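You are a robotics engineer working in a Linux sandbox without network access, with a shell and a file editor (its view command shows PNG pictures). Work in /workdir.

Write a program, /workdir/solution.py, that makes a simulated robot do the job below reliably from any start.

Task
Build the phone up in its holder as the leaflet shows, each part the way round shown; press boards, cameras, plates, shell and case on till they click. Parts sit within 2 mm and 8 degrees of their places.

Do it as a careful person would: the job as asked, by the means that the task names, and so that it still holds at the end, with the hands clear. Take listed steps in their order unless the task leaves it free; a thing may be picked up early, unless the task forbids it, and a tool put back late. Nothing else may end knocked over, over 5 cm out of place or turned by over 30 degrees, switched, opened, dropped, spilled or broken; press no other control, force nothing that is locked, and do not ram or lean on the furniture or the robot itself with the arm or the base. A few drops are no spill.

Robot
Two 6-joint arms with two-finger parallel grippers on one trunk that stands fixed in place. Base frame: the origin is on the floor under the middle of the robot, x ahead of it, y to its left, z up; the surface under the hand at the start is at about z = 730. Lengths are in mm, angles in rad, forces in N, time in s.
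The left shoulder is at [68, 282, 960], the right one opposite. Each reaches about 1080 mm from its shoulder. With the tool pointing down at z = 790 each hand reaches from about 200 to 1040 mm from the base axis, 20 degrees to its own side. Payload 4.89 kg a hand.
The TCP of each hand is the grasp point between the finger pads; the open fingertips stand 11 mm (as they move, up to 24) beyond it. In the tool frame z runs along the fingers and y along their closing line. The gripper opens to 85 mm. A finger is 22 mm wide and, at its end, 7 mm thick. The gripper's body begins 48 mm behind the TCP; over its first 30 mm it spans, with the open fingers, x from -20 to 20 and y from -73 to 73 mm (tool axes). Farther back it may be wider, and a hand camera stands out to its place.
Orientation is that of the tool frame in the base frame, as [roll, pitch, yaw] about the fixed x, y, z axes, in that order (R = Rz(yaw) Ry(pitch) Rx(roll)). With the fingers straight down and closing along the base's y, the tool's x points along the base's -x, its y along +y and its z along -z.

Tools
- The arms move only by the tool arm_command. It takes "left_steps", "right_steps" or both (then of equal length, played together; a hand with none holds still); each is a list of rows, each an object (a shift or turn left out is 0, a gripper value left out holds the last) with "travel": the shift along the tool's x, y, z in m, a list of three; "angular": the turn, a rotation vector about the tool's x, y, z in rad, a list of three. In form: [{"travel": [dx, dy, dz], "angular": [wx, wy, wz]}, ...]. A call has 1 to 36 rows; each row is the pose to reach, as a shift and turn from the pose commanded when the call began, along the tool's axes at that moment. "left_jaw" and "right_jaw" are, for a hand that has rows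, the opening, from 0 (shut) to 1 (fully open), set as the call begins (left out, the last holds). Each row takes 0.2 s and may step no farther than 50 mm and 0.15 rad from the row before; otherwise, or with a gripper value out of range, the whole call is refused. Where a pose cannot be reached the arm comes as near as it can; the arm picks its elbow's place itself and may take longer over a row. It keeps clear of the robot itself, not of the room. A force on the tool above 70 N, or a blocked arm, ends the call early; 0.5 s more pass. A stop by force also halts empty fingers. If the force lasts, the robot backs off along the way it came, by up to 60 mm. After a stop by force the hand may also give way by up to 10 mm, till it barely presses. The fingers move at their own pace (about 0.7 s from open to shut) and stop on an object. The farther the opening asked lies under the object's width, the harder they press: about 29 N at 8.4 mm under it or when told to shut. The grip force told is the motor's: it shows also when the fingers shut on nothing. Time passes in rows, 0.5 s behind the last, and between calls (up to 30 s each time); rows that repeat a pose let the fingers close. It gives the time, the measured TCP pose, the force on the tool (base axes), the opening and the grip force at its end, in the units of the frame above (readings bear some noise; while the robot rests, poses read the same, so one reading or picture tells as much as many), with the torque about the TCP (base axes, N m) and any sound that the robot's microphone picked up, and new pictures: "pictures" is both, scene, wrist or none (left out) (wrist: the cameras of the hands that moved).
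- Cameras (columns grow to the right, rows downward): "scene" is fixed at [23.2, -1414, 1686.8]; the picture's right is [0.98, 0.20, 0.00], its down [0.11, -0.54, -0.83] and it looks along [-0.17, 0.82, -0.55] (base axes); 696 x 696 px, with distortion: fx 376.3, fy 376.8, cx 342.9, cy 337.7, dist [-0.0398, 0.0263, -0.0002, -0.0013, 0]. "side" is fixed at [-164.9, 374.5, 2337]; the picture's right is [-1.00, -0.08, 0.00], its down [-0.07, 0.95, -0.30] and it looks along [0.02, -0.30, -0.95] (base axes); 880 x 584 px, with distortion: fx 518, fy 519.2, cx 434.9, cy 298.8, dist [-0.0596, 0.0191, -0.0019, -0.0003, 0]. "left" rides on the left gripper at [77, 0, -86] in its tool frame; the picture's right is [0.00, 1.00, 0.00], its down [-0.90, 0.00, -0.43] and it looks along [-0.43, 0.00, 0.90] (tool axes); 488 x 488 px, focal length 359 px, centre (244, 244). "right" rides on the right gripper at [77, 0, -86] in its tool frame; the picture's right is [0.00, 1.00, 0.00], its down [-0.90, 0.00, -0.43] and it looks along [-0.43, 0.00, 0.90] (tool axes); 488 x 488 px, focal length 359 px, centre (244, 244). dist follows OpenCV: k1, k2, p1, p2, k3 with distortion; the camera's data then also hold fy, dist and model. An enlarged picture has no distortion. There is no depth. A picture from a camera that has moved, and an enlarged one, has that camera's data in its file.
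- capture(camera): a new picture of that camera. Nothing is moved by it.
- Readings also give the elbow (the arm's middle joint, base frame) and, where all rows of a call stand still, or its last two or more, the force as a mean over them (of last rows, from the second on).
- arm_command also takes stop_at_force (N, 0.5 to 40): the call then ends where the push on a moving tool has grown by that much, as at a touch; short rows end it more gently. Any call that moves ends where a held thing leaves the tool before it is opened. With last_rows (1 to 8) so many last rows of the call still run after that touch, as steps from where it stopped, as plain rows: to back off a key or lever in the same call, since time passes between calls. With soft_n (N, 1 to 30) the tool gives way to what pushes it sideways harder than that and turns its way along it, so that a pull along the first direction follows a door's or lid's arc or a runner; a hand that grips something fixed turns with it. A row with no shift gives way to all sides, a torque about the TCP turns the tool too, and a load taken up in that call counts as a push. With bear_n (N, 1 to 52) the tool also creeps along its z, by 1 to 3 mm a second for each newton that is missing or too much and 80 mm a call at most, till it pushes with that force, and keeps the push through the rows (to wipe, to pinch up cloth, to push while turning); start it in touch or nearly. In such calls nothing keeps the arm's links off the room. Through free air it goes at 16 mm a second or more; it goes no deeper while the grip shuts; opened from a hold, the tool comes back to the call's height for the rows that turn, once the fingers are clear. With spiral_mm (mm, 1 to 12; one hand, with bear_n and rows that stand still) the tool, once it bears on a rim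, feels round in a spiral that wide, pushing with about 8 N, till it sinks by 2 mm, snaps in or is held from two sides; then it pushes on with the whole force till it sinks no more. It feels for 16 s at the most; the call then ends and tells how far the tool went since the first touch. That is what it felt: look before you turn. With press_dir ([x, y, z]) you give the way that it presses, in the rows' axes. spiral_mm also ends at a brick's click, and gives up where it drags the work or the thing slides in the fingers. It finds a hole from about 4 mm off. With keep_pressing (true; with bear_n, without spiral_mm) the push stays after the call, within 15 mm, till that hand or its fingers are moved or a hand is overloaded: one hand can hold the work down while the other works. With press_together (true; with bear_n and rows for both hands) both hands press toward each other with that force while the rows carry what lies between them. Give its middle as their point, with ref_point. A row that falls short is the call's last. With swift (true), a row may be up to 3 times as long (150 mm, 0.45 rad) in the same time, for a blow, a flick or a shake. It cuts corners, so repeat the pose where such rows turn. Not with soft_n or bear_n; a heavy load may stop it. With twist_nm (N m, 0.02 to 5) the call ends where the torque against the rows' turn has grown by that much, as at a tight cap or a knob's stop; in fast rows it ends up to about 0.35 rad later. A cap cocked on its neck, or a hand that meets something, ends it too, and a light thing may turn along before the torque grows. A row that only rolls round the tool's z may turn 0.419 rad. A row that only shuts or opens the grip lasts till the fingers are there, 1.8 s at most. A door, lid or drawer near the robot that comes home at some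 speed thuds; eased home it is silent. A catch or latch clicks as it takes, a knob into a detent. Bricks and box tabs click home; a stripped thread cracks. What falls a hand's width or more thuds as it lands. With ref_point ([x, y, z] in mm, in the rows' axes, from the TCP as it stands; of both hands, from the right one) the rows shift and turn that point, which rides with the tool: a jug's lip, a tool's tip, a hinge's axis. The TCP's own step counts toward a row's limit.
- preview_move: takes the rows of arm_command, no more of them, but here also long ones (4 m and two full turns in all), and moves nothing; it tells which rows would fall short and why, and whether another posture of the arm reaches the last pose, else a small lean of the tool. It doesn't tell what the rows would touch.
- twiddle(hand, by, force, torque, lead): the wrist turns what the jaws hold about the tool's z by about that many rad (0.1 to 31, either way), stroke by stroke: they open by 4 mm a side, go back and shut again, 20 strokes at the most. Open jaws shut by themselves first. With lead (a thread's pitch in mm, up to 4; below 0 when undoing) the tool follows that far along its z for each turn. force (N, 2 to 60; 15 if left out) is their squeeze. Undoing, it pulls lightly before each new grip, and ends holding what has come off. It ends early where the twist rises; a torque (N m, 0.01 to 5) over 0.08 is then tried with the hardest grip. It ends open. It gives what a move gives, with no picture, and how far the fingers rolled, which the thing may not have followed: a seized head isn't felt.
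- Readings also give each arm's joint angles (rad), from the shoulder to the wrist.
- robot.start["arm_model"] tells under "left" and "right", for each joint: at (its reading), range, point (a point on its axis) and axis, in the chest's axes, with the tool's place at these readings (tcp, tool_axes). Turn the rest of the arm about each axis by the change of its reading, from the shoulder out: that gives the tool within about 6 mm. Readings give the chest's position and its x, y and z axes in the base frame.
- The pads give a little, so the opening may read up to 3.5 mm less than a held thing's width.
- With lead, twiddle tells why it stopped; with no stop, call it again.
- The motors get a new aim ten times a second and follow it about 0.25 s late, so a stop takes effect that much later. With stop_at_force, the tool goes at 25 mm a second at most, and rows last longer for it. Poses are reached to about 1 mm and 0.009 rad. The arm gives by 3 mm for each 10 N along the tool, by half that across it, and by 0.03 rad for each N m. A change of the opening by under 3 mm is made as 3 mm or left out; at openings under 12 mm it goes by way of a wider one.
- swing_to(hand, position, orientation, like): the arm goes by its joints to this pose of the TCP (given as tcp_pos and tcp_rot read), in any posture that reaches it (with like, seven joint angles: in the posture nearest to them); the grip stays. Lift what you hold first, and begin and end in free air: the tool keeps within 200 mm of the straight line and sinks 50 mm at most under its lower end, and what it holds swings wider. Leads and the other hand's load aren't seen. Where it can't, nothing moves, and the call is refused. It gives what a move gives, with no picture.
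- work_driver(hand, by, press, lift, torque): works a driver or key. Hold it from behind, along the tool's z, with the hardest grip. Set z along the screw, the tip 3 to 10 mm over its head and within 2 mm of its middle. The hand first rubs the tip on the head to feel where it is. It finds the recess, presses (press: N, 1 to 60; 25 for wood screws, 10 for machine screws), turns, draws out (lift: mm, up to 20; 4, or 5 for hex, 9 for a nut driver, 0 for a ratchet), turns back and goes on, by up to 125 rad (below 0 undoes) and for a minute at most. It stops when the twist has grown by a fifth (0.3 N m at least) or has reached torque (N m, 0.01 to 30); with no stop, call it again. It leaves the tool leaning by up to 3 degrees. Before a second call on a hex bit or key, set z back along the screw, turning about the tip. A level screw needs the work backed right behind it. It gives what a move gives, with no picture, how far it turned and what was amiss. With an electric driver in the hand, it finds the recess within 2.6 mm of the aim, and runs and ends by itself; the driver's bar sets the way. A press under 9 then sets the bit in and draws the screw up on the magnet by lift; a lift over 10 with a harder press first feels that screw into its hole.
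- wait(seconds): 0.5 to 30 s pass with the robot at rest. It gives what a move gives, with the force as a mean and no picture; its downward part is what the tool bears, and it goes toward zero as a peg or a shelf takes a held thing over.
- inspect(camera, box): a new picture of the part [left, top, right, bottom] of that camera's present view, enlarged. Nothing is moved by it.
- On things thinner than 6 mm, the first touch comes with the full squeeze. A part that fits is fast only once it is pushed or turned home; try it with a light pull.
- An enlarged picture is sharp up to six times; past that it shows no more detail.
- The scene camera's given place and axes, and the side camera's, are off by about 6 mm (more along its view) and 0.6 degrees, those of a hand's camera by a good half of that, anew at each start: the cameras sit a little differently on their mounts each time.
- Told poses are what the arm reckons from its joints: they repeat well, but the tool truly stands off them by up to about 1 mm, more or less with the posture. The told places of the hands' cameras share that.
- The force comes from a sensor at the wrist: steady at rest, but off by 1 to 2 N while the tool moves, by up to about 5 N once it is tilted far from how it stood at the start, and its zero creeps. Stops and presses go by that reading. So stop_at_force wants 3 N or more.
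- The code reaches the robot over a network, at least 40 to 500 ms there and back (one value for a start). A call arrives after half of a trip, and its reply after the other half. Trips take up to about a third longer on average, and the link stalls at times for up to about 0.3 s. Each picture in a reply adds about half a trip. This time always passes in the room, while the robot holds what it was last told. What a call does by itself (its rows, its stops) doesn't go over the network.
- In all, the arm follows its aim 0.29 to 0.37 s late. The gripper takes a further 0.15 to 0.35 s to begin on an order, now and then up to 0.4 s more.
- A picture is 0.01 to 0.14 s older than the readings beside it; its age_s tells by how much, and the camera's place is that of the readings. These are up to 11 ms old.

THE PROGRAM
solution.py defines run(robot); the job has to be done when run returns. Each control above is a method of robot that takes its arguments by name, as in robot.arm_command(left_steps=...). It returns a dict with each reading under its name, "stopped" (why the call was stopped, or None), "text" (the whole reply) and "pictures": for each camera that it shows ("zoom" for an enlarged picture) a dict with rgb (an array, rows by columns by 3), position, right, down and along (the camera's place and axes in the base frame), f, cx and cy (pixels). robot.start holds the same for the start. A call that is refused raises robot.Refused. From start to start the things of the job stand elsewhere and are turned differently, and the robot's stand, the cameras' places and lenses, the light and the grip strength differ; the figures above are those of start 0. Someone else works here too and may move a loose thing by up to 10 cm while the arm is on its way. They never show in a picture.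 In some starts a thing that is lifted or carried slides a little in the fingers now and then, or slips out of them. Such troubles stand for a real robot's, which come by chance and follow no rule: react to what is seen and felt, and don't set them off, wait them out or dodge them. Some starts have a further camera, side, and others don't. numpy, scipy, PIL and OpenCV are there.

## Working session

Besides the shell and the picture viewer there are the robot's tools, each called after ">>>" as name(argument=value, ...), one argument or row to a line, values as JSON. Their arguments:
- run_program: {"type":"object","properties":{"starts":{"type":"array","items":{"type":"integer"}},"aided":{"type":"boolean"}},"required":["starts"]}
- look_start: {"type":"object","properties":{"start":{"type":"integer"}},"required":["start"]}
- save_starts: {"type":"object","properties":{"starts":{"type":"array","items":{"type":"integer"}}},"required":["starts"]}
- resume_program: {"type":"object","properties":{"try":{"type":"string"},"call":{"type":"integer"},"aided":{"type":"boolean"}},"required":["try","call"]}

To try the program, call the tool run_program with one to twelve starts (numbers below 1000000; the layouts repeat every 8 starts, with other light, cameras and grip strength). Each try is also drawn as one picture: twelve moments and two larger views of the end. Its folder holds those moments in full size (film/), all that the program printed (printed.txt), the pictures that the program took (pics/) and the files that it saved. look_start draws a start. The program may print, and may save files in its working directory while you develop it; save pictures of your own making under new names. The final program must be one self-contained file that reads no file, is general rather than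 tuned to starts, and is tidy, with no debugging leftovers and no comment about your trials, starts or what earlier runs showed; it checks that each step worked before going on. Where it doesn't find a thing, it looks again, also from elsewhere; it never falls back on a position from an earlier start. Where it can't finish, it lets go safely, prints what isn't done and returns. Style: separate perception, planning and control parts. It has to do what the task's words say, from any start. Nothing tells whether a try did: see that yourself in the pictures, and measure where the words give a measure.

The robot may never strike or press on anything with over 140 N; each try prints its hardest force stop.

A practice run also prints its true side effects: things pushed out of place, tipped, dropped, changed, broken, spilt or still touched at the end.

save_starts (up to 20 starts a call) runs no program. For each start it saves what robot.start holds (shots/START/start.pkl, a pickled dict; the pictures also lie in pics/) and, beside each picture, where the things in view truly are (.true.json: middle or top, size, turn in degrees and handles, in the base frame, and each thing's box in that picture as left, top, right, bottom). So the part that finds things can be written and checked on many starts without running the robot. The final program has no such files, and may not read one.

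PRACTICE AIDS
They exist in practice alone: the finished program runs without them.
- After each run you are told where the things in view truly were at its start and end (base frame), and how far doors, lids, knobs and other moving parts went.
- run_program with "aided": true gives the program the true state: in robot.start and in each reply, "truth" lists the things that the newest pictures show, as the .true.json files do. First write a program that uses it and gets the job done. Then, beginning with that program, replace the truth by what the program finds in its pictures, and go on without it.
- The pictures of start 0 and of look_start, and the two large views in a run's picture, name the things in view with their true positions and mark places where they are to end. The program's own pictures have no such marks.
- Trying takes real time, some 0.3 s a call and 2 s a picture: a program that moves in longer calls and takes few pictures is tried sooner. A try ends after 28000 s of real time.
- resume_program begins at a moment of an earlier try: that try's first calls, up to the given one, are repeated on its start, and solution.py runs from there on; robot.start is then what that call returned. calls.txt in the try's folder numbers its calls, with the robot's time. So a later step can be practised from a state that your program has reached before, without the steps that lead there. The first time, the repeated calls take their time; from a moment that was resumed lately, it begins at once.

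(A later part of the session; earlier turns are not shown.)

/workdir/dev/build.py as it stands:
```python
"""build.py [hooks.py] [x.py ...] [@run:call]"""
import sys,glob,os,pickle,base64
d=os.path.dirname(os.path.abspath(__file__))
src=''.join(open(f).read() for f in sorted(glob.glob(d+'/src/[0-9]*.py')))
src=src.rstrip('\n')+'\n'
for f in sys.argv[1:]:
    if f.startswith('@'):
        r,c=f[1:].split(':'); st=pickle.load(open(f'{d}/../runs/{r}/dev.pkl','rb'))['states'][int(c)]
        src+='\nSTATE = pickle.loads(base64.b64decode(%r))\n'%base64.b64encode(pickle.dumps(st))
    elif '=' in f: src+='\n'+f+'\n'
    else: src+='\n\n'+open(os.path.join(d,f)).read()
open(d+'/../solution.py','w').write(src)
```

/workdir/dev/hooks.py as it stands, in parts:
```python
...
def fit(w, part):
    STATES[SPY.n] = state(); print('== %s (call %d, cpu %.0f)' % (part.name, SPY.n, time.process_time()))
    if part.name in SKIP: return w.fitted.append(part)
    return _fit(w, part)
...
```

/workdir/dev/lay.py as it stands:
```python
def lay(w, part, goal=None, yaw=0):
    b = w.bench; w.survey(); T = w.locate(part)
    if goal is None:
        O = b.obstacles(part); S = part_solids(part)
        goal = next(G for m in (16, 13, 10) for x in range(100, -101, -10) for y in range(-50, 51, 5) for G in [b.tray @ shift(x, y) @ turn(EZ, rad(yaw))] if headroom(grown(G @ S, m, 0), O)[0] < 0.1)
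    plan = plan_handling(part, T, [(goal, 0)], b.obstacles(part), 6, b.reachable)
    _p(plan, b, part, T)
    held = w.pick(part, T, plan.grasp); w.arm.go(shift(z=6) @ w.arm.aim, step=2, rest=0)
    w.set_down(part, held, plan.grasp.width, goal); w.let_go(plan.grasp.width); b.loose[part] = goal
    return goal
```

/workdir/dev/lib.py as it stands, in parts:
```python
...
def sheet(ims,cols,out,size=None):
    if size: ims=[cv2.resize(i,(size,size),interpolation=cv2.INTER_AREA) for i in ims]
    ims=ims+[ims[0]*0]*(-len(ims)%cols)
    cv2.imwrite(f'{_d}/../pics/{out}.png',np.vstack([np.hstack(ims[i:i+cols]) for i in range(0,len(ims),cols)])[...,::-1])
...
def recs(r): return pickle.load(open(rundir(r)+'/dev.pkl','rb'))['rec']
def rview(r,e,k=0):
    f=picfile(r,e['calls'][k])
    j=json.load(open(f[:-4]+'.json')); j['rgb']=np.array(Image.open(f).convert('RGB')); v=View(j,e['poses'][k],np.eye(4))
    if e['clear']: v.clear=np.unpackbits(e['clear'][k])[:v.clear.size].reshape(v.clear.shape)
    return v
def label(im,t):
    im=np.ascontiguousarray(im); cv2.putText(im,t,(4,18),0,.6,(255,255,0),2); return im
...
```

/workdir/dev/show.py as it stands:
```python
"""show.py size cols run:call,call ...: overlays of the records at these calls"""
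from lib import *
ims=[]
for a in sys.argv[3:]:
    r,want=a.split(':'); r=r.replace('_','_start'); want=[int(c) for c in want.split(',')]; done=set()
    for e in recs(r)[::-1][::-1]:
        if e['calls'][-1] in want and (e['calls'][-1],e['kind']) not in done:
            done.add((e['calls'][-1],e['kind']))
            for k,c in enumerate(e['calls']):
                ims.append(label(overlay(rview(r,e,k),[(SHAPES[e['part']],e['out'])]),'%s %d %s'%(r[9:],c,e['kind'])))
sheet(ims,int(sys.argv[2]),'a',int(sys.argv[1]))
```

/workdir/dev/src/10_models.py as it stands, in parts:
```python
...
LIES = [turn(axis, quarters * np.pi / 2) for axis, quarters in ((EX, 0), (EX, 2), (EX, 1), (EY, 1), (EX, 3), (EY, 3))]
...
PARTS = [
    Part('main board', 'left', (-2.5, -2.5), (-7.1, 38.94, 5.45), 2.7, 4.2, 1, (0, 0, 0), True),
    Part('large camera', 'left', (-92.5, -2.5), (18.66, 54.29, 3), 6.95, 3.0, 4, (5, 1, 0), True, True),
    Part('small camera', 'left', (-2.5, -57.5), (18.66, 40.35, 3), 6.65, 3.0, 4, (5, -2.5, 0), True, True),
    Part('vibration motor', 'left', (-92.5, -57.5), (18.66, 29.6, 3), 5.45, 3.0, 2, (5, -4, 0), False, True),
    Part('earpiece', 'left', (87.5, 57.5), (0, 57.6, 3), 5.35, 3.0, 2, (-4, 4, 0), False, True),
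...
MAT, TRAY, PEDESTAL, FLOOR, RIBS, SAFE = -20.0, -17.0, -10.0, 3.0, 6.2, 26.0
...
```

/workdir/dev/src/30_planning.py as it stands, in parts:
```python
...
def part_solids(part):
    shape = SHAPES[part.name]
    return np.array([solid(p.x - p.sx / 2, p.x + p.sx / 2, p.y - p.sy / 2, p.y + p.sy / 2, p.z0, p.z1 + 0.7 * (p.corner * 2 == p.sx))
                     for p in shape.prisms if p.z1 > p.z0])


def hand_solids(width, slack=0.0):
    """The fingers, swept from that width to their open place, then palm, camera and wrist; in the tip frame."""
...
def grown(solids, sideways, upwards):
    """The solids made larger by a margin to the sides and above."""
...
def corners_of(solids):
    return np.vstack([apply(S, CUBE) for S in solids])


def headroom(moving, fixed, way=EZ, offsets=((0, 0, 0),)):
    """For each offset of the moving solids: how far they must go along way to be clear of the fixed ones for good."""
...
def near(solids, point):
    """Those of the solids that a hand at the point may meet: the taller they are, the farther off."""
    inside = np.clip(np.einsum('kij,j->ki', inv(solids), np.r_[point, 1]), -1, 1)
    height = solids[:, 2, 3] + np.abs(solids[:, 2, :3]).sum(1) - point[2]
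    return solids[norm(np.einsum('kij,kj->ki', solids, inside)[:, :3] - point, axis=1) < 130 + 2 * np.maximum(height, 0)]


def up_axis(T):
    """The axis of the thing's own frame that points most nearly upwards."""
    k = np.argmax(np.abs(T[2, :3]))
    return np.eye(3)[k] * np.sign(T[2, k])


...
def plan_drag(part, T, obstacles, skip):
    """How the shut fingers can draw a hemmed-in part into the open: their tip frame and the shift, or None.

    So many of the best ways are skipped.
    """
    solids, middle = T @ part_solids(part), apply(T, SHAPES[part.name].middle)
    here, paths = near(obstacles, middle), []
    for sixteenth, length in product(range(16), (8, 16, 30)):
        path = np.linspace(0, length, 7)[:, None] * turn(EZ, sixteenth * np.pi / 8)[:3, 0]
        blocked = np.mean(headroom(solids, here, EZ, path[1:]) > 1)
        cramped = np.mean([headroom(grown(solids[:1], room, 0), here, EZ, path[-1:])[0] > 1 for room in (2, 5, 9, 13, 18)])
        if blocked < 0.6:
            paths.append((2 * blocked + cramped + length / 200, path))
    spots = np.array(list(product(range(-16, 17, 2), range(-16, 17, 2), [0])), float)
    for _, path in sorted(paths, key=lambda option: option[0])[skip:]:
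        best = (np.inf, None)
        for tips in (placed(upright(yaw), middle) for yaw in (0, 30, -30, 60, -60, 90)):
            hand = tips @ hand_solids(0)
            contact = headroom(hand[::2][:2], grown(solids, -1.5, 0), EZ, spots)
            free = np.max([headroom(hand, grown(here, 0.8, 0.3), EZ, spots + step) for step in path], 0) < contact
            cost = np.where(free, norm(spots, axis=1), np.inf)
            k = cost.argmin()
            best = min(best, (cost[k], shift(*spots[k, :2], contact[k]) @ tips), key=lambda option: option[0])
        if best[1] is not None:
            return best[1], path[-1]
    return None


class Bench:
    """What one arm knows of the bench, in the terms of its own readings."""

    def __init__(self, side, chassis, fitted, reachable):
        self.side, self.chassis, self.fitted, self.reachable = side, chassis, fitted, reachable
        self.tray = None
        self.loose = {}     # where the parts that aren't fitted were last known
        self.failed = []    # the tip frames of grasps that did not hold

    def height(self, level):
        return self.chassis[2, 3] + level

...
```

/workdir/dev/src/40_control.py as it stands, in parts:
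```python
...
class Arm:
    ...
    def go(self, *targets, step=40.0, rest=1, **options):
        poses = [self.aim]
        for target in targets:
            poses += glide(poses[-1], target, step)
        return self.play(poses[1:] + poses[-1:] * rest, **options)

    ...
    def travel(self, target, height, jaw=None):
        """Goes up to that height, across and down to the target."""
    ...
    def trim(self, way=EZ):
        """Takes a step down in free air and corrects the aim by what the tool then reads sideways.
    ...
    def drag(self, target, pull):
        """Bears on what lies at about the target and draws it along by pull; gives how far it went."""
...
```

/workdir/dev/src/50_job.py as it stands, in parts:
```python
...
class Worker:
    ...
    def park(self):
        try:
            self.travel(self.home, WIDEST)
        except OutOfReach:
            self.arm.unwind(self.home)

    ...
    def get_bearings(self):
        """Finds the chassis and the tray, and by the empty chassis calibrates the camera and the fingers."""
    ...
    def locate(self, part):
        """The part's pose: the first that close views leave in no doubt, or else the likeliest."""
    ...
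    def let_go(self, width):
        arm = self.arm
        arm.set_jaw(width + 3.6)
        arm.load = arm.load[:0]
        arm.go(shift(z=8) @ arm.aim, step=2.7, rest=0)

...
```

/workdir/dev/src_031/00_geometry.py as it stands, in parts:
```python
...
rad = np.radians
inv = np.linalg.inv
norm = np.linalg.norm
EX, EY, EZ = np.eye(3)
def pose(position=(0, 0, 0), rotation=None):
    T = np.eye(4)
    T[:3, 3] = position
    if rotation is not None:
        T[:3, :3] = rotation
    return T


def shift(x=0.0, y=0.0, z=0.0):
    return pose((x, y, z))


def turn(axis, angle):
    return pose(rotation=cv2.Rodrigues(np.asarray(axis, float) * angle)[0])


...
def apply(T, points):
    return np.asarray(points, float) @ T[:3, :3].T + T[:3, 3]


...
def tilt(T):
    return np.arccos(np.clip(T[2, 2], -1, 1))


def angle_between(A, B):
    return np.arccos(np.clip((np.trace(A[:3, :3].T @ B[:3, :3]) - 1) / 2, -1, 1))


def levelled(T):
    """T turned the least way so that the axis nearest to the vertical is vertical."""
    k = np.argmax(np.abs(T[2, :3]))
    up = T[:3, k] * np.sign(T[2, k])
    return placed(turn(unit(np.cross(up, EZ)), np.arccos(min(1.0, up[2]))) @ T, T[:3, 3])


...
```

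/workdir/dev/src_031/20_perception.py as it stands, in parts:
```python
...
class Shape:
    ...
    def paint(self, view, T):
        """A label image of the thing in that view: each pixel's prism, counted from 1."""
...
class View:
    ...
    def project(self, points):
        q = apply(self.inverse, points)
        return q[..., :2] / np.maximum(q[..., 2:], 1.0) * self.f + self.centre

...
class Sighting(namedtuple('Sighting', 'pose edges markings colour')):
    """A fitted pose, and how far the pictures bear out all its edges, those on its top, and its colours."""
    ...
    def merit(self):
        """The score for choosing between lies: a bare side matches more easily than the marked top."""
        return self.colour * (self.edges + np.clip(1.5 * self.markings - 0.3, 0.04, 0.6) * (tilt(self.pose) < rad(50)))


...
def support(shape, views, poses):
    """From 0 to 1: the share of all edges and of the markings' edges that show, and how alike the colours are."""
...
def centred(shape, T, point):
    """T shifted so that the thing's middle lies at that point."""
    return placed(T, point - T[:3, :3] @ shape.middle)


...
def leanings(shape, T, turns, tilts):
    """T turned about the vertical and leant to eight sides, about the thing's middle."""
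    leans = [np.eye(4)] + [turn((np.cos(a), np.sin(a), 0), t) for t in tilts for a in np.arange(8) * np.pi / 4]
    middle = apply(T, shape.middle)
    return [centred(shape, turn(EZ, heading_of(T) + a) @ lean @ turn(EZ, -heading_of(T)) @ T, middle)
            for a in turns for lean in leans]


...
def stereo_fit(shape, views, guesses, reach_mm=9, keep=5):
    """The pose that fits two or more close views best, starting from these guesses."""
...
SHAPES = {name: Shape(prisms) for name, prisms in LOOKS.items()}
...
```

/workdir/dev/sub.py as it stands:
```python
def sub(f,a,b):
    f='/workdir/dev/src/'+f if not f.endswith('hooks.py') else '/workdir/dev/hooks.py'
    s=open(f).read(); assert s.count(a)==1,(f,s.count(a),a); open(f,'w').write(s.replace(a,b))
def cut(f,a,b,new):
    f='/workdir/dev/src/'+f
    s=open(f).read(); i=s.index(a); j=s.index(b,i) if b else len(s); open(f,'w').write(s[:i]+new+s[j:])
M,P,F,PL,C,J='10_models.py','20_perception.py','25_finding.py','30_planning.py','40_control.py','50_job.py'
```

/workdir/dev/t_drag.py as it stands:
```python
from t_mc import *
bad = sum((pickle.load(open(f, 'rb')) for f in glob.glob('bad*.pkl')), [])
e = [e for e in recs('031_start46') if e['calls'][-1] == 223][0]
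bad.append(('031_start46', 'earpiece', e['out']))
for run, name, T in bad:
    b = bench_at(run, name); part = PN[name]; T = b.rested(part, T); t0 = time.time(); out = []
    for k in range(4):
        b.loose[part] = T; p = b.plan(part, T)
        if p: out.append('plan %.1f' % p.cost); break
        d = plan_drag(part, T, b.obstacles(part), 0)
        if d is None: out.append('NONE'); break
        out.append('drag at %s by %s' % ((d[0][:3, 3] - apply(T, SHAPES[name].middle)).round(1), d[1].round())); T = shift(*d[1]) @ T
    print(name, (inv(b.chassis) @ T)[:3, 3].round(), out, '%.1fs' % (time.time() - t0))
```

View /workdir/pics/a.png

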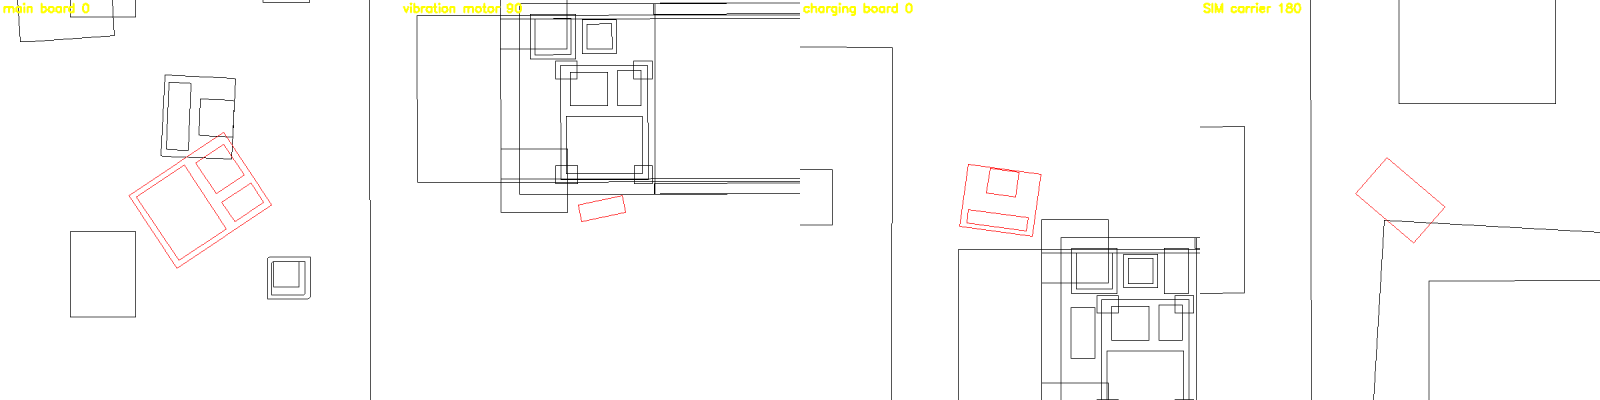

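```bash
cd /workdir/dev && cat > /tmp/e.py <<'E'
import sys; sys.path.insert(0,'/workdir/dev')
from sub import *
cut(PL, "    solids, middle = T @ part_solids(part), apply(T, SHAPES[part.name].middle)\n    here, paths", "class Bench:", '''    solids, middle = T @ part_solids(part), apply(T, SHAPES[part.name].middle)
    here, paths = near(obstacles, middle), []
    for sixteenth, length in product(range(16), (8, 16, 30)):
        path = np.linspace(0, length, 7)[:, None] * turn(EZ, sixteenth * np.pi / 8)[:3, 0]
        blocked = headroom(solids, here, EZ, path) > 1
        cramped = [headroom(grown(solids[:1], room, 0), here, EZ, path[-1:])[0] > 1 for room in (2, 5, 9, 13, 18)]
        if not blocked[-1]:
            paths.append((2 * blocked.mean() + np.mean(cramped) + length / 200, path))
    spots = np.array(list(product(range(-16, 17, 2), range(-16, 17, 2), [0])), float)
    for _, path in sorted(paths, key=lambda option: option[0])[skip:]:
        holds = []
        for tips in (placed(upright(yaw), middle) for yaw in (0, 30, -30, 60, -60, 90)):
            hand = tips @ hand_solids(0)
            contact = headroom(hand[0:4:2], grown(solids, -1.5, 0), EZ, spots)
            free = contact > np.max([headroom(hand, grown(here, 0.8, 0.3), EZ, spots + step) for step in path], 0)
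            holds += [(norm(spot), shift(*spot[:2], z) @ tips) for spot, z in zip(spots[free], contact[free])]
        if holds:
            return min(holds, key=lambda hold: hold[0])[1], path[-1]
    return None


''')
E
python3 /tmp/e.py && python3 t_drag.py; cat > x11.py <<'E'
def dragtest(w, part, pulls):
    b, arm = w.bench, w.arm
    for pull, spot in pulls:
        T = w.locate(part); m = apply(T, SHAPES[part.name].middle); top = corners_of(T @ part_solids(part))[:, 2].max()
        target = placed(upright(), (m[0] + spot[0], m[1] + spot[1], top)) @ inv(arm.tips(0))
        w.travel(shift(z=9) @ target, 0); arm.trim()
        went = arm.drag(target, np.array(pull, float)); arm.go(shift(z=8) @ arm.aim, step=2.7, rest=0)
        b.loose[part] = shift(*went) @ T
        T2 = w.locate(part); print('R', part.name, 'z %.0f' % (T[2, 3] - b.height(0)), 'pull', pull, 'spot', spot, 'moved', apply(T2, SHAPES[part.name].middle) - m, 'turned %.0f' % np.degrees(angle_between(T, T2)))
def experiment(workers, fitted):
    PN = {p.name: p for p in PARTS}; w = workers['left']; w.get_bearings(); b = w.bench
    for name, where in (('board shield', 'mat'), ('vibration motor', 'mat2'), ('charging board', 'bay'), ('antenna plate', 'tray')):
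        part = PN[name]
        try:
            goal = dict(mat=b.chassis @ shift(-135, 50, MAT), mat2=b.chassis @ shift(-135, -40, MAT), bay=b.chassis @ shift(8, -18, FLOOR) @ turn(EZ, 0.3), tray=None)[where]
            lay(w, part, goal)
            if where == 'bay': w.fit(part)
            else: dragtest(w, part, [((0, 12, 0), (0, 0)), ((12, 0, 0), (0, 6)), ((-8, -8, 0), (9, 0))])
        except Exception as t: print(name, traceback.format_exc()[-300:]); w.let_go(40)
    w.park()
E
python3 build.py hooks.py lay.py x11.py
```

```text
main board [-26. 150. -17.] ['drag at [0.  0.  1.4] by [ -0. -16.   0.]', 'plan 12.8'] 5.5s
vibration motor [-58.  52. -16.] ['drag at [-10.    0.    3.6] by [-28.  11.   0.]', 'plan 20.0'] 3.1s
charging board [ 68.  71. -20.] ['drag at [0.  0.  2.1] by [ 28. -11.   0.]', 'plan 11.6'] 6.7s
SIM carrier [  24. -121.  -15.] ['drag at [6.  0.  0.9] by [21. 21.  0.]', 'plan 11.2'] 1.5s
earpiece [-15. 233. -13.] ['drag at [ 0.  -6.   3.6] by [ 28. -11.   0.]', 'plan 12.1'] 1.9s
```

>>> run_program(
  starts=[1],
  aided=true,
)

```text
start 1: the program ran to its end; ended at 403 s after 264 calls; force stops 0; side effects: none; picture: runs/032_start1/film.png
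truly, at the start (base frame, mm): earpiece middle [579.0, 247.0, 736.0], turned -91.0 degrees; loudspeaker middle [476.0, 223.0, 736.0], turned -93.0 degrees; lithium battery middle [633.0, -168.0, 743.0], turned -86.0 degrees; sim carrier middle [618.0, -241.0, 738.0], turned -76.0 degrees; main board middle [530.0, 210.0, 740.0], turned -89.0 degrees; board shield middle [594.0, 203.0, 738.0], turned -105.0 degrees; small camera middle [530.0, 140.0, 743.0], turned -90.0 degrees; charging board middle [621.0, 156.0, 739.0], turned -90.0 degrees; antenna plate middle [530.0, 255.0, 741.0], turned -90.0 degrees; rear shell middle [440.0, -200.0, 743.0], turned -90.0 degrees; bumper case middle [535.0, -200.0, 745.0], turned -90.0 degrees; precision driver middle [626.0, 351.0, 795.0], turned -90.0 degrees; precision driver middle [626.0, 387.0, 795.0], turned -90.0 degrees; precision driver middle [662.0, 351.0, 795.0], turned -90.0 degrees; precision driver middle [662.0, 387.0, 795.0], turned -90.0 degrees; precision driver middle [626.0, 423.0, 795.0], turned -90.0 degrees
truly, at the end (base frame, mm): earpiece middle [579.0, 247.0, 736.0], turned -91.0 degrees; loudspeaker middle [476.0, 223.0, 736.0], turned -93.0 degrees; lithium battery middle [633.0, -168.0, 743.0], turned -86.0 degrees; sim carrier middle [618.0, -241.0, 738.0], turned -76.0 degrees; main board middle [530.0, 210.0, 740.0], turned -89.0 degrees; board shield middle [446.0, 52.0, 731.0], turned -89.0 degrees; small camera middle [530.0, 140.0, 743.0], turned -90.0 degrees; charging board middle [566.0, -51.0, 755.0], turned -90.0 degrees; antenna plate middle [530.0, 255.0, 741.0], turned -90.0 degrees; rear shell middle [440.0, -200.0, 743.0], turned -90.0 degrees; bumper case middle [535.0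, -200.0, 745.0], turned -90.0 degrees; precision driver middle [626.0, 387.0, 795.0], turned -90.0 degrees; precision driver middle [626.0, 423.0, 795.0], turned -90.0 degrees; precision driver middle [626.0, 351.0, 795.0], turned -90.0 degrees; precision driver middle [626.0, 459.0, 795.0], turned -90.0 degrees; bit ring middle [435.0, 405.0, 741.0], turned -90.0 degrees
                                                                                                                                                                                                                                                                                                                                                                                                                                                                                                                                                                                                                                                                                                                                                                                                                                                                                                                                                                                                                                                                                                                                                                                                                                                                                                                                                                                                                                                                                                                                                                                                                                                                                                                                                                                                                                                                                                                                                                                                                                                                                                        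                                                                                                                                                                                                                                                                                                                                                                                                                                                                                          .
```

```bash
cd /workdir && cut -c1-170 runs/032_start1/printed.txt | sed 's/  */ /g' | grep -v "follow\|in_hand\|gripped\|drop\| plan\|measure" | head -60
```

```text
bearings left [579.67 0.48 751. ] stretch [-0.36 0.05 -0.24] tray [-46.58 197.51 -16.96] [0. 0. 0.]
 #57 dragged [ 0. 12. 0.] F [-0.1 -2.2 4.9]
R board shield z -20 pull (0, 12, 0) spot (0, 0) moved [0.58 8.86 0. ] turned 0
 #73 dragged [12. 0. 0.] F [-3. 0.9 5.6]
R board shield z -20 pull (12, 0, 0) spot (0, 6) moved [ 7.53 -0.62 0. ] turned 0
 #88 dragged [-8. -8. -0.] F [1.2 2.3 5.6]
R board shield z -20 pull (-8, -8, 0) spot (9, 0) moved [-6.38 -6.27 0. ] turned 1
 #129 dragged [-0. 12. 0.] F [-0.8 -0.9 3.9]
R vibration motor z -20 pull (0, 12, 0) spot (0, 0) moved [-0.5 11.72 0. ] turned 0
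 #145 dragged [12. 0. 0.] F [-1.9 1.1 3. ]
R vibration motor z -20 pull (12, 0, 0) spot (0, 6) moved [10.98 0.13 1.15] turned 180
 #158 dragged [0. 0. 0.] F [-0.3 0.9 0.2]
R vibration motor z -13 pull (-8, -8, 0) spot (9, 0) moved [ 0.72 -0.02 -1.15] turned 180
== charging board (call 187, cpu 23)
 #240 in_place 0.74/0.74/0.60 [-0.13 -0.03 1.01] [ 0.1 -0.5 0.4]
 touch 1.46 0
 #244 heard: snap
 press 22 -0.54 1
 #260 T: tcp-aim [-0.49 0.7 -1.08] F [-0.3 0.5 1.3] open 18.3 
antenna plate solution.py", line 1938, in lay
 File "solution.py", line 1652, in pick
 raise Trouble(f'the {part.name} lies askew between the fingers')
<run_path>.Trouble: the antenna plate lies askew between the fingers

end call 264 cpu 35
 
```

```bash
cd /workdir && sed -n '/#129 dragged/,/== charging/p' runs/032_start1/printed.txt | sed 's/  */ /g' | grep measure; python3 dev/show.py 400 4 032_1:$(sed -n '/#129 dragged/,/== charging/p' runs/032_start1/printed.txt | grep measure | head -4 | sed 's/ #\([0-9]*\).*/\1/' | paste -sd,)
```

```text
 #136 measure 0.78/0.60/0.58 [-135.1 -28.4 -20.8] [0. 0. 0.2]
 #140 measure 0.76/0.65/0.58 [-135. -28.6 -20.8] [0. 0. 0.2]
 #151 measure 0.91/0.00/0.68 [-123.4 -28.5 -13.8] [-178.5 -0.4 21.5]
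 #155 measure 0.94/0.00/0.68 [-123.4 -28.8 -13.8] [-178.3 -0.4 21.5]
 #164 measure 0.69/0.41/0.58 [-123.4 -28.8 -20.9] [0. 0. 0.1]
 #170 measure 0.78/0.78/0.76 [ 40.4 154.4 -13.1] [-22.8 0. 0.5]
```

View /workdir/pics/a.png

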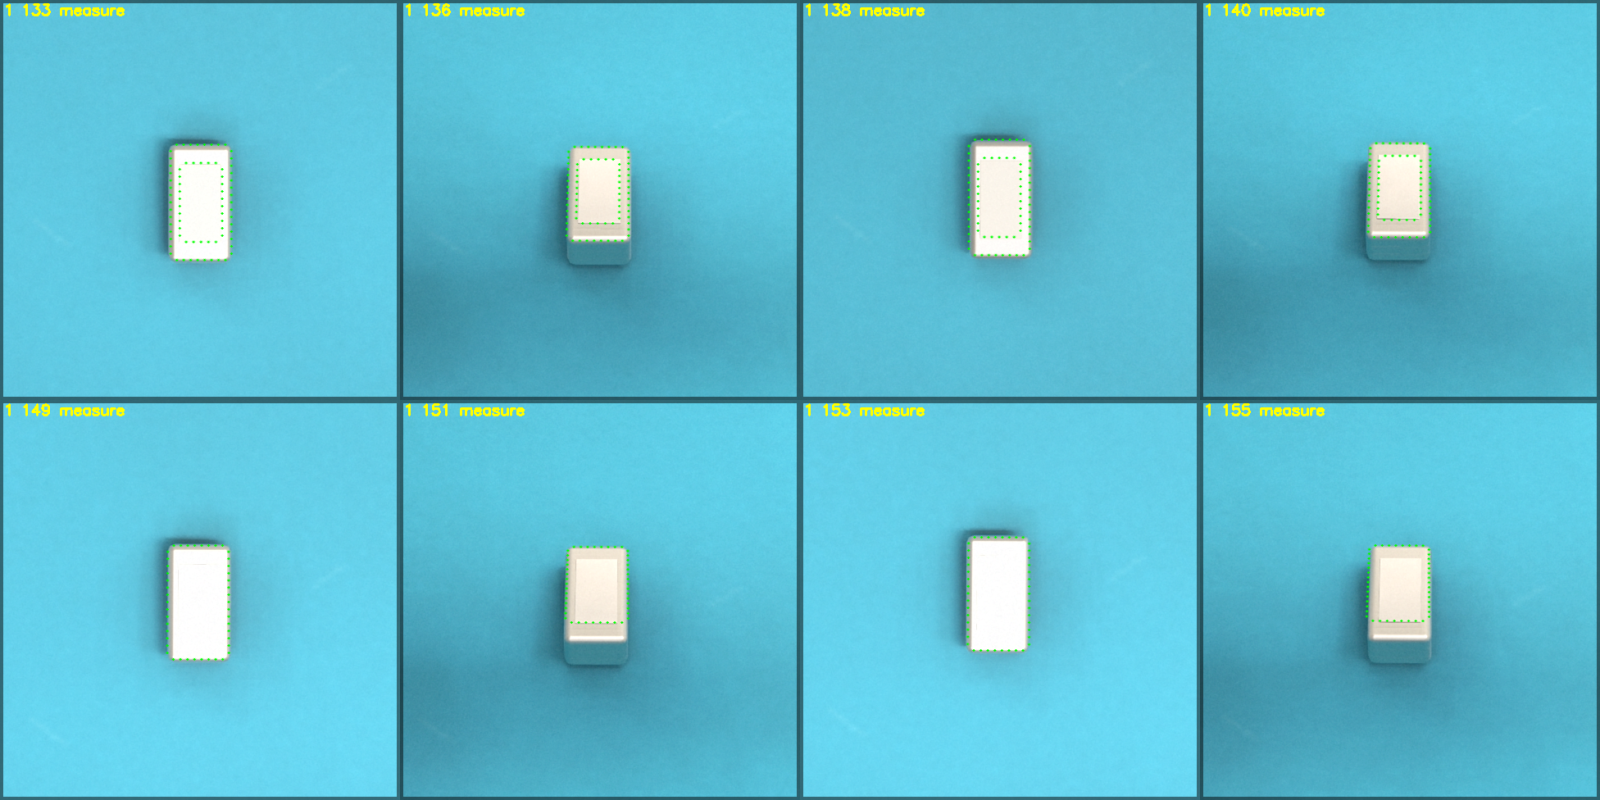

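```bash
cd /workdir/dev && cat t_mot2.py; cat > t_burn.py <<'E'
from lib import *
for d in sorted(glob.glob('../runs/03[12]_start*') + glob.glob('../runs/028_start*')):
    r = os.path.basename(d); out = []
    for e in recs(r):
        if e['part'] == 'vibration motor' and e['kind'] in ('measure', 'in_place'):
            vs = [rview(r, e, k) for k in range(len(e['calls']))]; sh = SHAPES[e['part']]; s = ''
            for v in vs:
                lab = sh.paint(v, e['out']); m = lab > 1
                s += ' %.0f%%/%.2f' % (100 * (v.rgb.min(2)[m] > 250).mean() if m.any() else -1, support(sh, [v], [e['out']])[1])
            out.append('%s%d t%.0f%s' % (e['kind'][0], e['calls'][-1], np.degrees(tilt(e['out'])), s))
    print(r, ' | '.join(out))
E
python3 t_burn.py
```

```text
"""t_mot2.py part [only]: reruns the recorded measure/in_place/follow/gripped of a part"""
from lib import *
name=sys.argv[1]; part=PN[name]; sh=SHAPES[name]
def cases(kinds):
    for d in sorted(glob.glob('/workdir/runs/02[378]_start*')):
        r=os.path.basename(d)
        for e in recs(r):
            if e['part']==name and e['kind'] in kinds and (e['score'][0]+e['score'][1]/2>0.8): yield r,e
def vs(r,e):
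    v=[rview(r,e,k) for k in range(len(e['calls']))]
    q=apply(inv(e['chassis']),e['T'][:3,3])
    if abs(q[0])<28.6 and abs(q[1])<64 and e['kind'] in('measure','in_place'):
        for x in v: x.rim=e['chassis'][2,3]+RIBS
    return v
if __name__=='__main__':
    S={}
    for r,e in cases(('measure','in_place','follow','gripped')):
        if r=='028_start4' and e['calls'][0]>295: continue
        v=vs(r,e); k=e['kind']
        f=measure(part,v,e['T'],lambda T:True) if k=='measure' else in_place(part,v,e['T']) if k=='in_place' else follow(part,v[0],e['T'],e['tool']) if k=='follow' else as_gripped(part,v[0],e['T'],e['tool'])[0]
        m=lambda T:apply(inv(e['chassis'])@T,sh.middle); d=m(f.pose)-m(e['out']); da=np.degrees(np.arccos(np.clip(f.pose[:3,2]@e['out'][:3,2],-1,1)))
        S.setdefault(k,[]).append([e['score'][0],f.edges,f.markings,e['score'][1],f.colour,*d,m(f.pose)[2]-sh.middle[2]])
        if k in('measure','in_place') and (norm(d)>1.5 or da>8): print(r[2:],e['calls'][-1],k[:4],'%.2f/%.2f -> %.2f/%.2f/%.2f'%(*e['score'],*f[1:]),m(f.pose).round(1),'d',d.round(1),'tilt %.0f>%.0f'%(np.degrees(tilt(e['out'])),np.degrees(tilt(f.pose))))
    for k,a in S.items(): a=np.array(a); print(k,len(a),'med',np.median(a,0),'low',np.percentile(a[:,:5],10,axis=0))
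028_start1 m177 t0 10%/0.15 5%/0.56 | i199 t0 12%/0.20 0%/0.21
028_start14 m225 t0 0%/0.38 0%/0.19 | m243 t90 0%/0.00 0%/0.00 | m247 t5 0%/0.39 0%/0.52 | m257 t170 0%/0.00 0%/0.00 | m271 t9 0%/0.74 0%/0.75 | m285 t9 0%/0.78 0%/0.78 | i307 t0 0%/0.42 0%/0.31
028_start2 m223 t0 0%/0.55 0%/0.48 | i245 t0 4%/0.60 0%/0.37
028_start3 m175 t0 2%/0.45 0%/0.59 | m189 t95 0%/0.00 0%/0.03 | m193 t24 0%/0.30 0%/0.36 | m199 t29 0%/0.27 0%/0.00 | m203 t104 0%/0.00 0%/0.24 | m207 t108 0%/0.00 0%/0.00 | m211 t90 0%/0.00 0%/0.00 | m215 t90 0%/0.00 0%/0.00 | m221 t98 0%/0.00 0%/0.00 | m225 t93 0%/0.00 0%/0.16 | m235 t93 0%/0.00 0%/0.10 | m253 t36 0%/0.11 0%/0.41 | m259 t0 0%/0.35 0%/0.62 | m271 t0 0%/0.39 0%/0.60 | m285 t0 0%/0.39 0%/0.64 | i308 t0 0%/0.38 0%/0.32
028_start4 m270 t0 3%/0.24 0%/0.14 | i292 t0 1%/0.35 0%/0.21 | m292 t113 0%/0.00 0%/0.00 | m304 t108 0%/0.00 0%/0.22 | m308 t90 0%/0.00 0%/0.00 | m314 t90 0%/0.00 0%/0.00 | m318 t0 0%/0.00 0%/0.33 | m322 t31 0%/0.33 0%/0.44 | m328 t4 0%/0.32 0%/0.00 | m332 t108 0%/0.00 0%/0.00 | m336 t90 0%/0.13 0%/0.00 | m340 t90 0%/0.00 0%/0.00 | m346 t90 0%/0.00 0%/0.00 | m350 t90 0%/0.00 0%/0.00 | m354 t90 0%/0.00 0%/0.00 | m358 t90 0%/0.00 0%/0.00 | m364 t90 0%/0.37 0%/0.00 | m368 t90 0%/0.00 0%/0.00 | m374 t73 0%/0.32 0%/0.00 | m378 t76 0%/0.00 0%/0.00 | m384 t90 0%/0.00 0%/0.00 | m388 t90 0%/0.00 0%/0.00 | m392 t71 0%/0.00 0%/0.00 | m396 t109 0%/0.00 0%/0.00 | m400 t109 0%/0.00 0%/0.00 | m404 t108 0%/0.00 0%/0.00 | m412 t156 0%/0.00 0%/0.00 | m428 t12 0%/0.13 0%/0.16 | m443 t92 0%/0.00 0%/0.00 | m457 t91 3%/0.00 0%/0.00 | m471 t91 0%/0.00 0%/0.00 | m485 t91 1%/0.00 0%/0.00 | m499 t91 0%/0.00 0%/0.00 | m513 t92 0%/0.00 0%/0.00 | m523 t91 3%/0.00 0%/0.00 | m533 t91 7%/0.00 0%/0.00 | m547 t92 1%/0.00 0%/0.00 | m561 t91 0%/0.00 0%/0.00 | m571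 t92 0%/0.00 0%/0.00 | m580 t92 0%/0.00 0%/0.00 | m590 t91 0%/0.00 0%/0.00 | m604 t93 0%/0.00 0%/0.00
028_start7 m234 t0 0%/0.37 0%/0.38 | i256 t0 0%/0.32 0%/0.35
031_start40 m157 t1 0%/0.08 0%/0.16 | i179 t0 2%/0.64 0%/0.50
031_start41 m179 t0 11%/0.30 2%/0.69 | i201 t1 26%/0.41 0%/0.54
031_start42 m179 t0 3%/0.24 0%/0.56 | i201 t0 0%/0.42 0%/0.39
031_start43 m157 t0 3%/0.44 0%/0.66 | i179 t0 3%/0.66 0%/0.33
031_start44 m157 t0 3%/0.40 0%/0.66 | i179 t0 0%/0.16 0%/0.21
031_start45 m179 t0 77%/0.18 1%/0.64 | i201 t0 75%/0.05 0%/0.65
031_start46 m157 t0 0%/0.48 0%/0.29 | i179 t0 0%/0.66 0%/0.66
031_start47 m157 t0 0%/0.45 0%/0.58 | i179 t0 0%/0.48 0%/0.38
032_start1 m101 t0 15%/0.27 0%/0.62 | m124 t0 77%/0.05 0%/0.77 | m136 t0 36%/0.38 0%/0.42 | m140 t0 0%/0.12 0%/0.62 | m151 t166 76%/0.00 0%/0.00 | m155 t166 77%/0.00 0%/0.00 | m164 t0 76%/0.02 0%/0.71
```

```bash
cd /workdir/dev && cat > t_face.py <<'E'
from lib import *
ims = []
for r, c in (('031_start40', 157), ('031_start44', 179), ('031_start45', 179), ('031_start46', 157), ('028_start4', 270), ('028_start14', 257), ('028_start14', 243), ('032_start1', 164)):
    e = next(e for e in recs(r) if e['calls'][-1] == c and e['part'] == 'vibration motor')
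    for k in range(2):
        v = rview(r, e, k); T = e['out']; up = up_axis(T); sh = SHAPES[e['part']]
        lie = next(L for L in LIES if np.allclose(L[:3, 2], up)); Fm = T @ pose(sh.middle + up * sh.size / 2) @ lie
        X, Y = np.meshgrid(np.arange(-9, 9, .05), np.arange(-6, 6, .05)); px = v.project(apply(Fm, np.dstack([X, Y, 0 * X]))).astype(np.float32)
        g = cv2.remap(v.rgb.astype(np.float32).mean(2), px[..., 0], px[..., 1], cv2.INTER_LINEAR); m = np.median(g[80:160, 100:260])
        ims.append(label(np.dstack([np.clip(128 + (g / m - 1) * 900, 0, 255).astype(np.uint8)] * 3), '%s %d t%.0f m%.0f' % (r[9:], c, np.degrees(tilt(T)), m)))
sheet(ims, 4, 'a')
E
python3 t_face.py
```

```text
(no output)
```

View /workdir/pics/a.png

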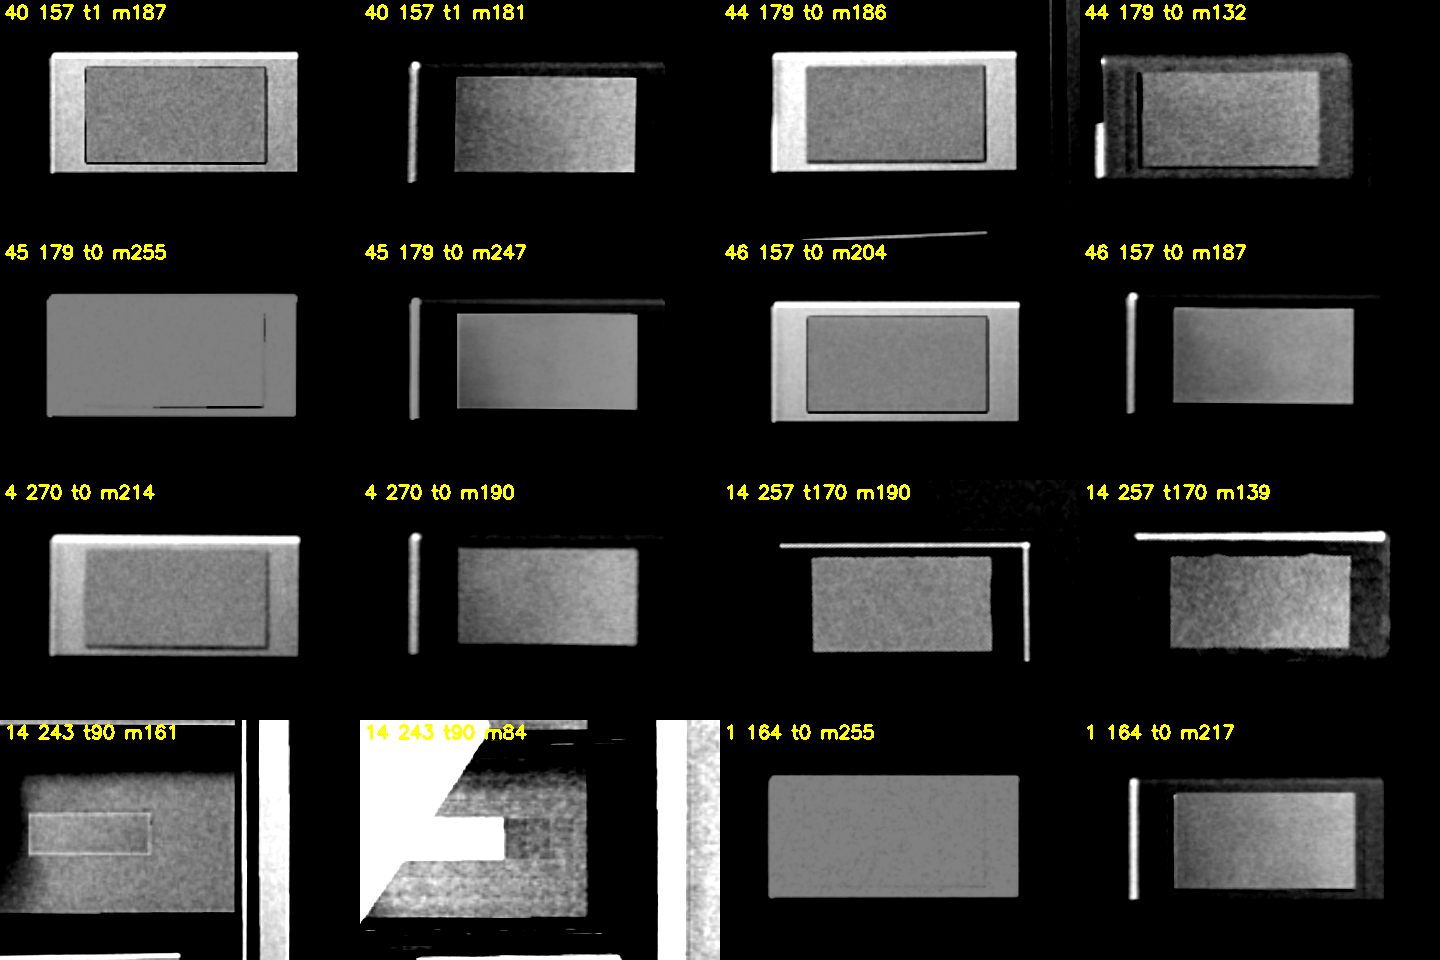

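```bash
cd /workdir && for s in 40 41 42 43 44 45 46 47; do sed -n '/== vibr/,/== earp/p' runs/031_start$s/printed.txt | grep "measure\|in_place" | awk '{printf "%s %s  ", $2,$3}'; echo; done; cd dev; cat > t_lie.py <<'E'
"""t_lie.py part: merit of the recorded lie against the best other lie"""
from lib import *
from t_mot2 import vs
name = sys.argv[1]; part = PN[name]; sh = SHAPES[name]
for d in sorted(glob.glob('/workdir/runs/03[12]_start*') + glob.glob('/workdir/runs/023_start*')):
    r = os.path.basename(d)
    for e in recs(r):
        if e['part'] == name and e['kind'] == 'measure' and sum(e['score']) > 1.1:
            v = vs(r, e); T = e['out']; m = apply(T, sh.middle); fits = []
            for lie in LIES:
                G = centred(sh, levelled(T) @ lie, m); fits.append(stereo_fit(sh, v, [T] * (lie is LIES[0]) + leanings(sh, G, [0], rad([14])), keep=3))
            up = max((f for f in fits if tilt(f.pose) < rad(50)), key=Sighting.merit, default=None); no = max((f for f in fits if tilt(f.pose) >= rad(50)), key=Sighting.merit)
            print(r[4:], e['calls'][-1], 'grain %.4f' % v[0].grain, 'up %.2f/%.2f/%.2f = %.2f' % (*up[1:], up.merit()), 'other t%.0f %.2f/%.2f/%.2f = %.2f' % (np.degrees(tilt(no.pose)), *no[1:], no.merit()))
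E
python3 t_lie.py 'vibration motor'
```

```text
measure 0.73/0.71/0.83  in_place 0.72/0.63/0.69  
measure 0.74/0.65/0.86  in_place 0.70/0.55/0.75  
measure 0.71/0.56/0.80  in_place 0.64/0.43/0.66  
measure 0.71/0.70/0.81  in_place 0.68/0.51/0.70  
measure 0.78/0.73/0.85  in_place 0.55/0.46/0.76  
measure 0.75/0.50/0.87  in_place 0.64/0.37/0.78  
measure 0.77/0.81/0.85  in_place 0.75/0.72/0.70  
measure 0.75/0.69/0.87  in_place 0.71/0.55/0.73  
start32 152 grain 0.0029 up 0.73/0.68/0.82 = 1.09 other t179 0.77/0.00/0.83 = 0.63
start33 173 grain 0.0025 up 0.75/0.67/0.84 = 1.14 other t179 0.84/0.00/0.85 = 0.71
start34 173 grain 0.0028 up 0.77/0.77/0.85 = 1.16 other t180 0.79/0.00/0.86 = 0.68
start35 154 grain 0.0028 up 0.75/0.68/0.84 = 1.13 other t180 0.79/0.00/0.84 = 0.67
start36 152 grain 0.0057 up 0.69/0.49/0.84 = 0.94 other t180 0.82/0.00/0.80 = 0.66
start37 173 grain 0.0055 up 0.75/0.76/0.84 = 1.14 other t166 0.77/0.00/0.87 = 0.67
start38 152 grain 0.0050 up 0.78/0.71/0.89 = 1.23 other t179 0.84/0.00/0.89 = 0.75
start39 152 grain 0.0026 up 0.75/0.62/0.89 = 1.19 other t179 0.83/0.00/0.89 = 0.73
start40 157 grain 0.0070 up 0.73/0.71/0.83 = 1.11 other t167 0.73/0.00/0.83 = 0.60
start41 179 grain 0.0064 up 0.74/0.65/0.86 = 1.15 other t178 0.83/0.00/0.86 = 0.72
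start42 179 grain 0.0057 up 0.72/0.56/0.80 = 1.01 other t180 0.83/0.00/0.82 = 0.69
start43 157 grain 0.0052 up 0.71/0.66/0.81 = 1.06 other t167 0.75/0.00/0.85 = 0.64
start44 157 grain 0.0052 up 0.78/0.74/0.85 = 1.18 other t179 0.83/0.00/0.84 = 0.70
start45 179 grain 0.0019 up 0.75/0.50/0.87 = 1.05 other t180 0.91/0.00/0.87 = 0.80
start46 157 grain 0.0030 up 0.77/0.81/0.85 = 1.17 other t180 0.76/0.00/0.83 = 0.63
start47 157 grain 0.0051 up 0.75/0.69/0.87 = 1.18 other t180 0.81/0.00/0.88 = 0.71
start1 101 grain 0.0044 up 0.78/0.57/0.85 = 1.12 other t180 0.92/0.00/0.86 = 0.79
start1 124 grain 0.0030 up 0.75/0.43/0.58 = 0.64 other t166 0.88/0.00/0.67 = 0.59
start1 136 grain 0.0031 up 0.72/0.41/0.71 = 0.74 other t166 0.79/0.00/0.64 = 0.51
start1 140 grain 0.0033 up 0.78/0.66/0.62 = 0.86 other t166 0.84/0.00/0.70 = 0.59
start1 151 grain 0.0029 up 0.72/0.38/0.58 = 0.57 other t166 0.91/0.00/0.68 = 0.62
start1 155 grain 0.0030 up 0.63/0.17/0.71 = 0.48 other t166 0.78/0.00/0.66 = 0.51
start1 164 grain 0.0029 up 0.71/0.39/0.61 = 0.61 other t175 0.91/0.00/0.68 = 0.62
```

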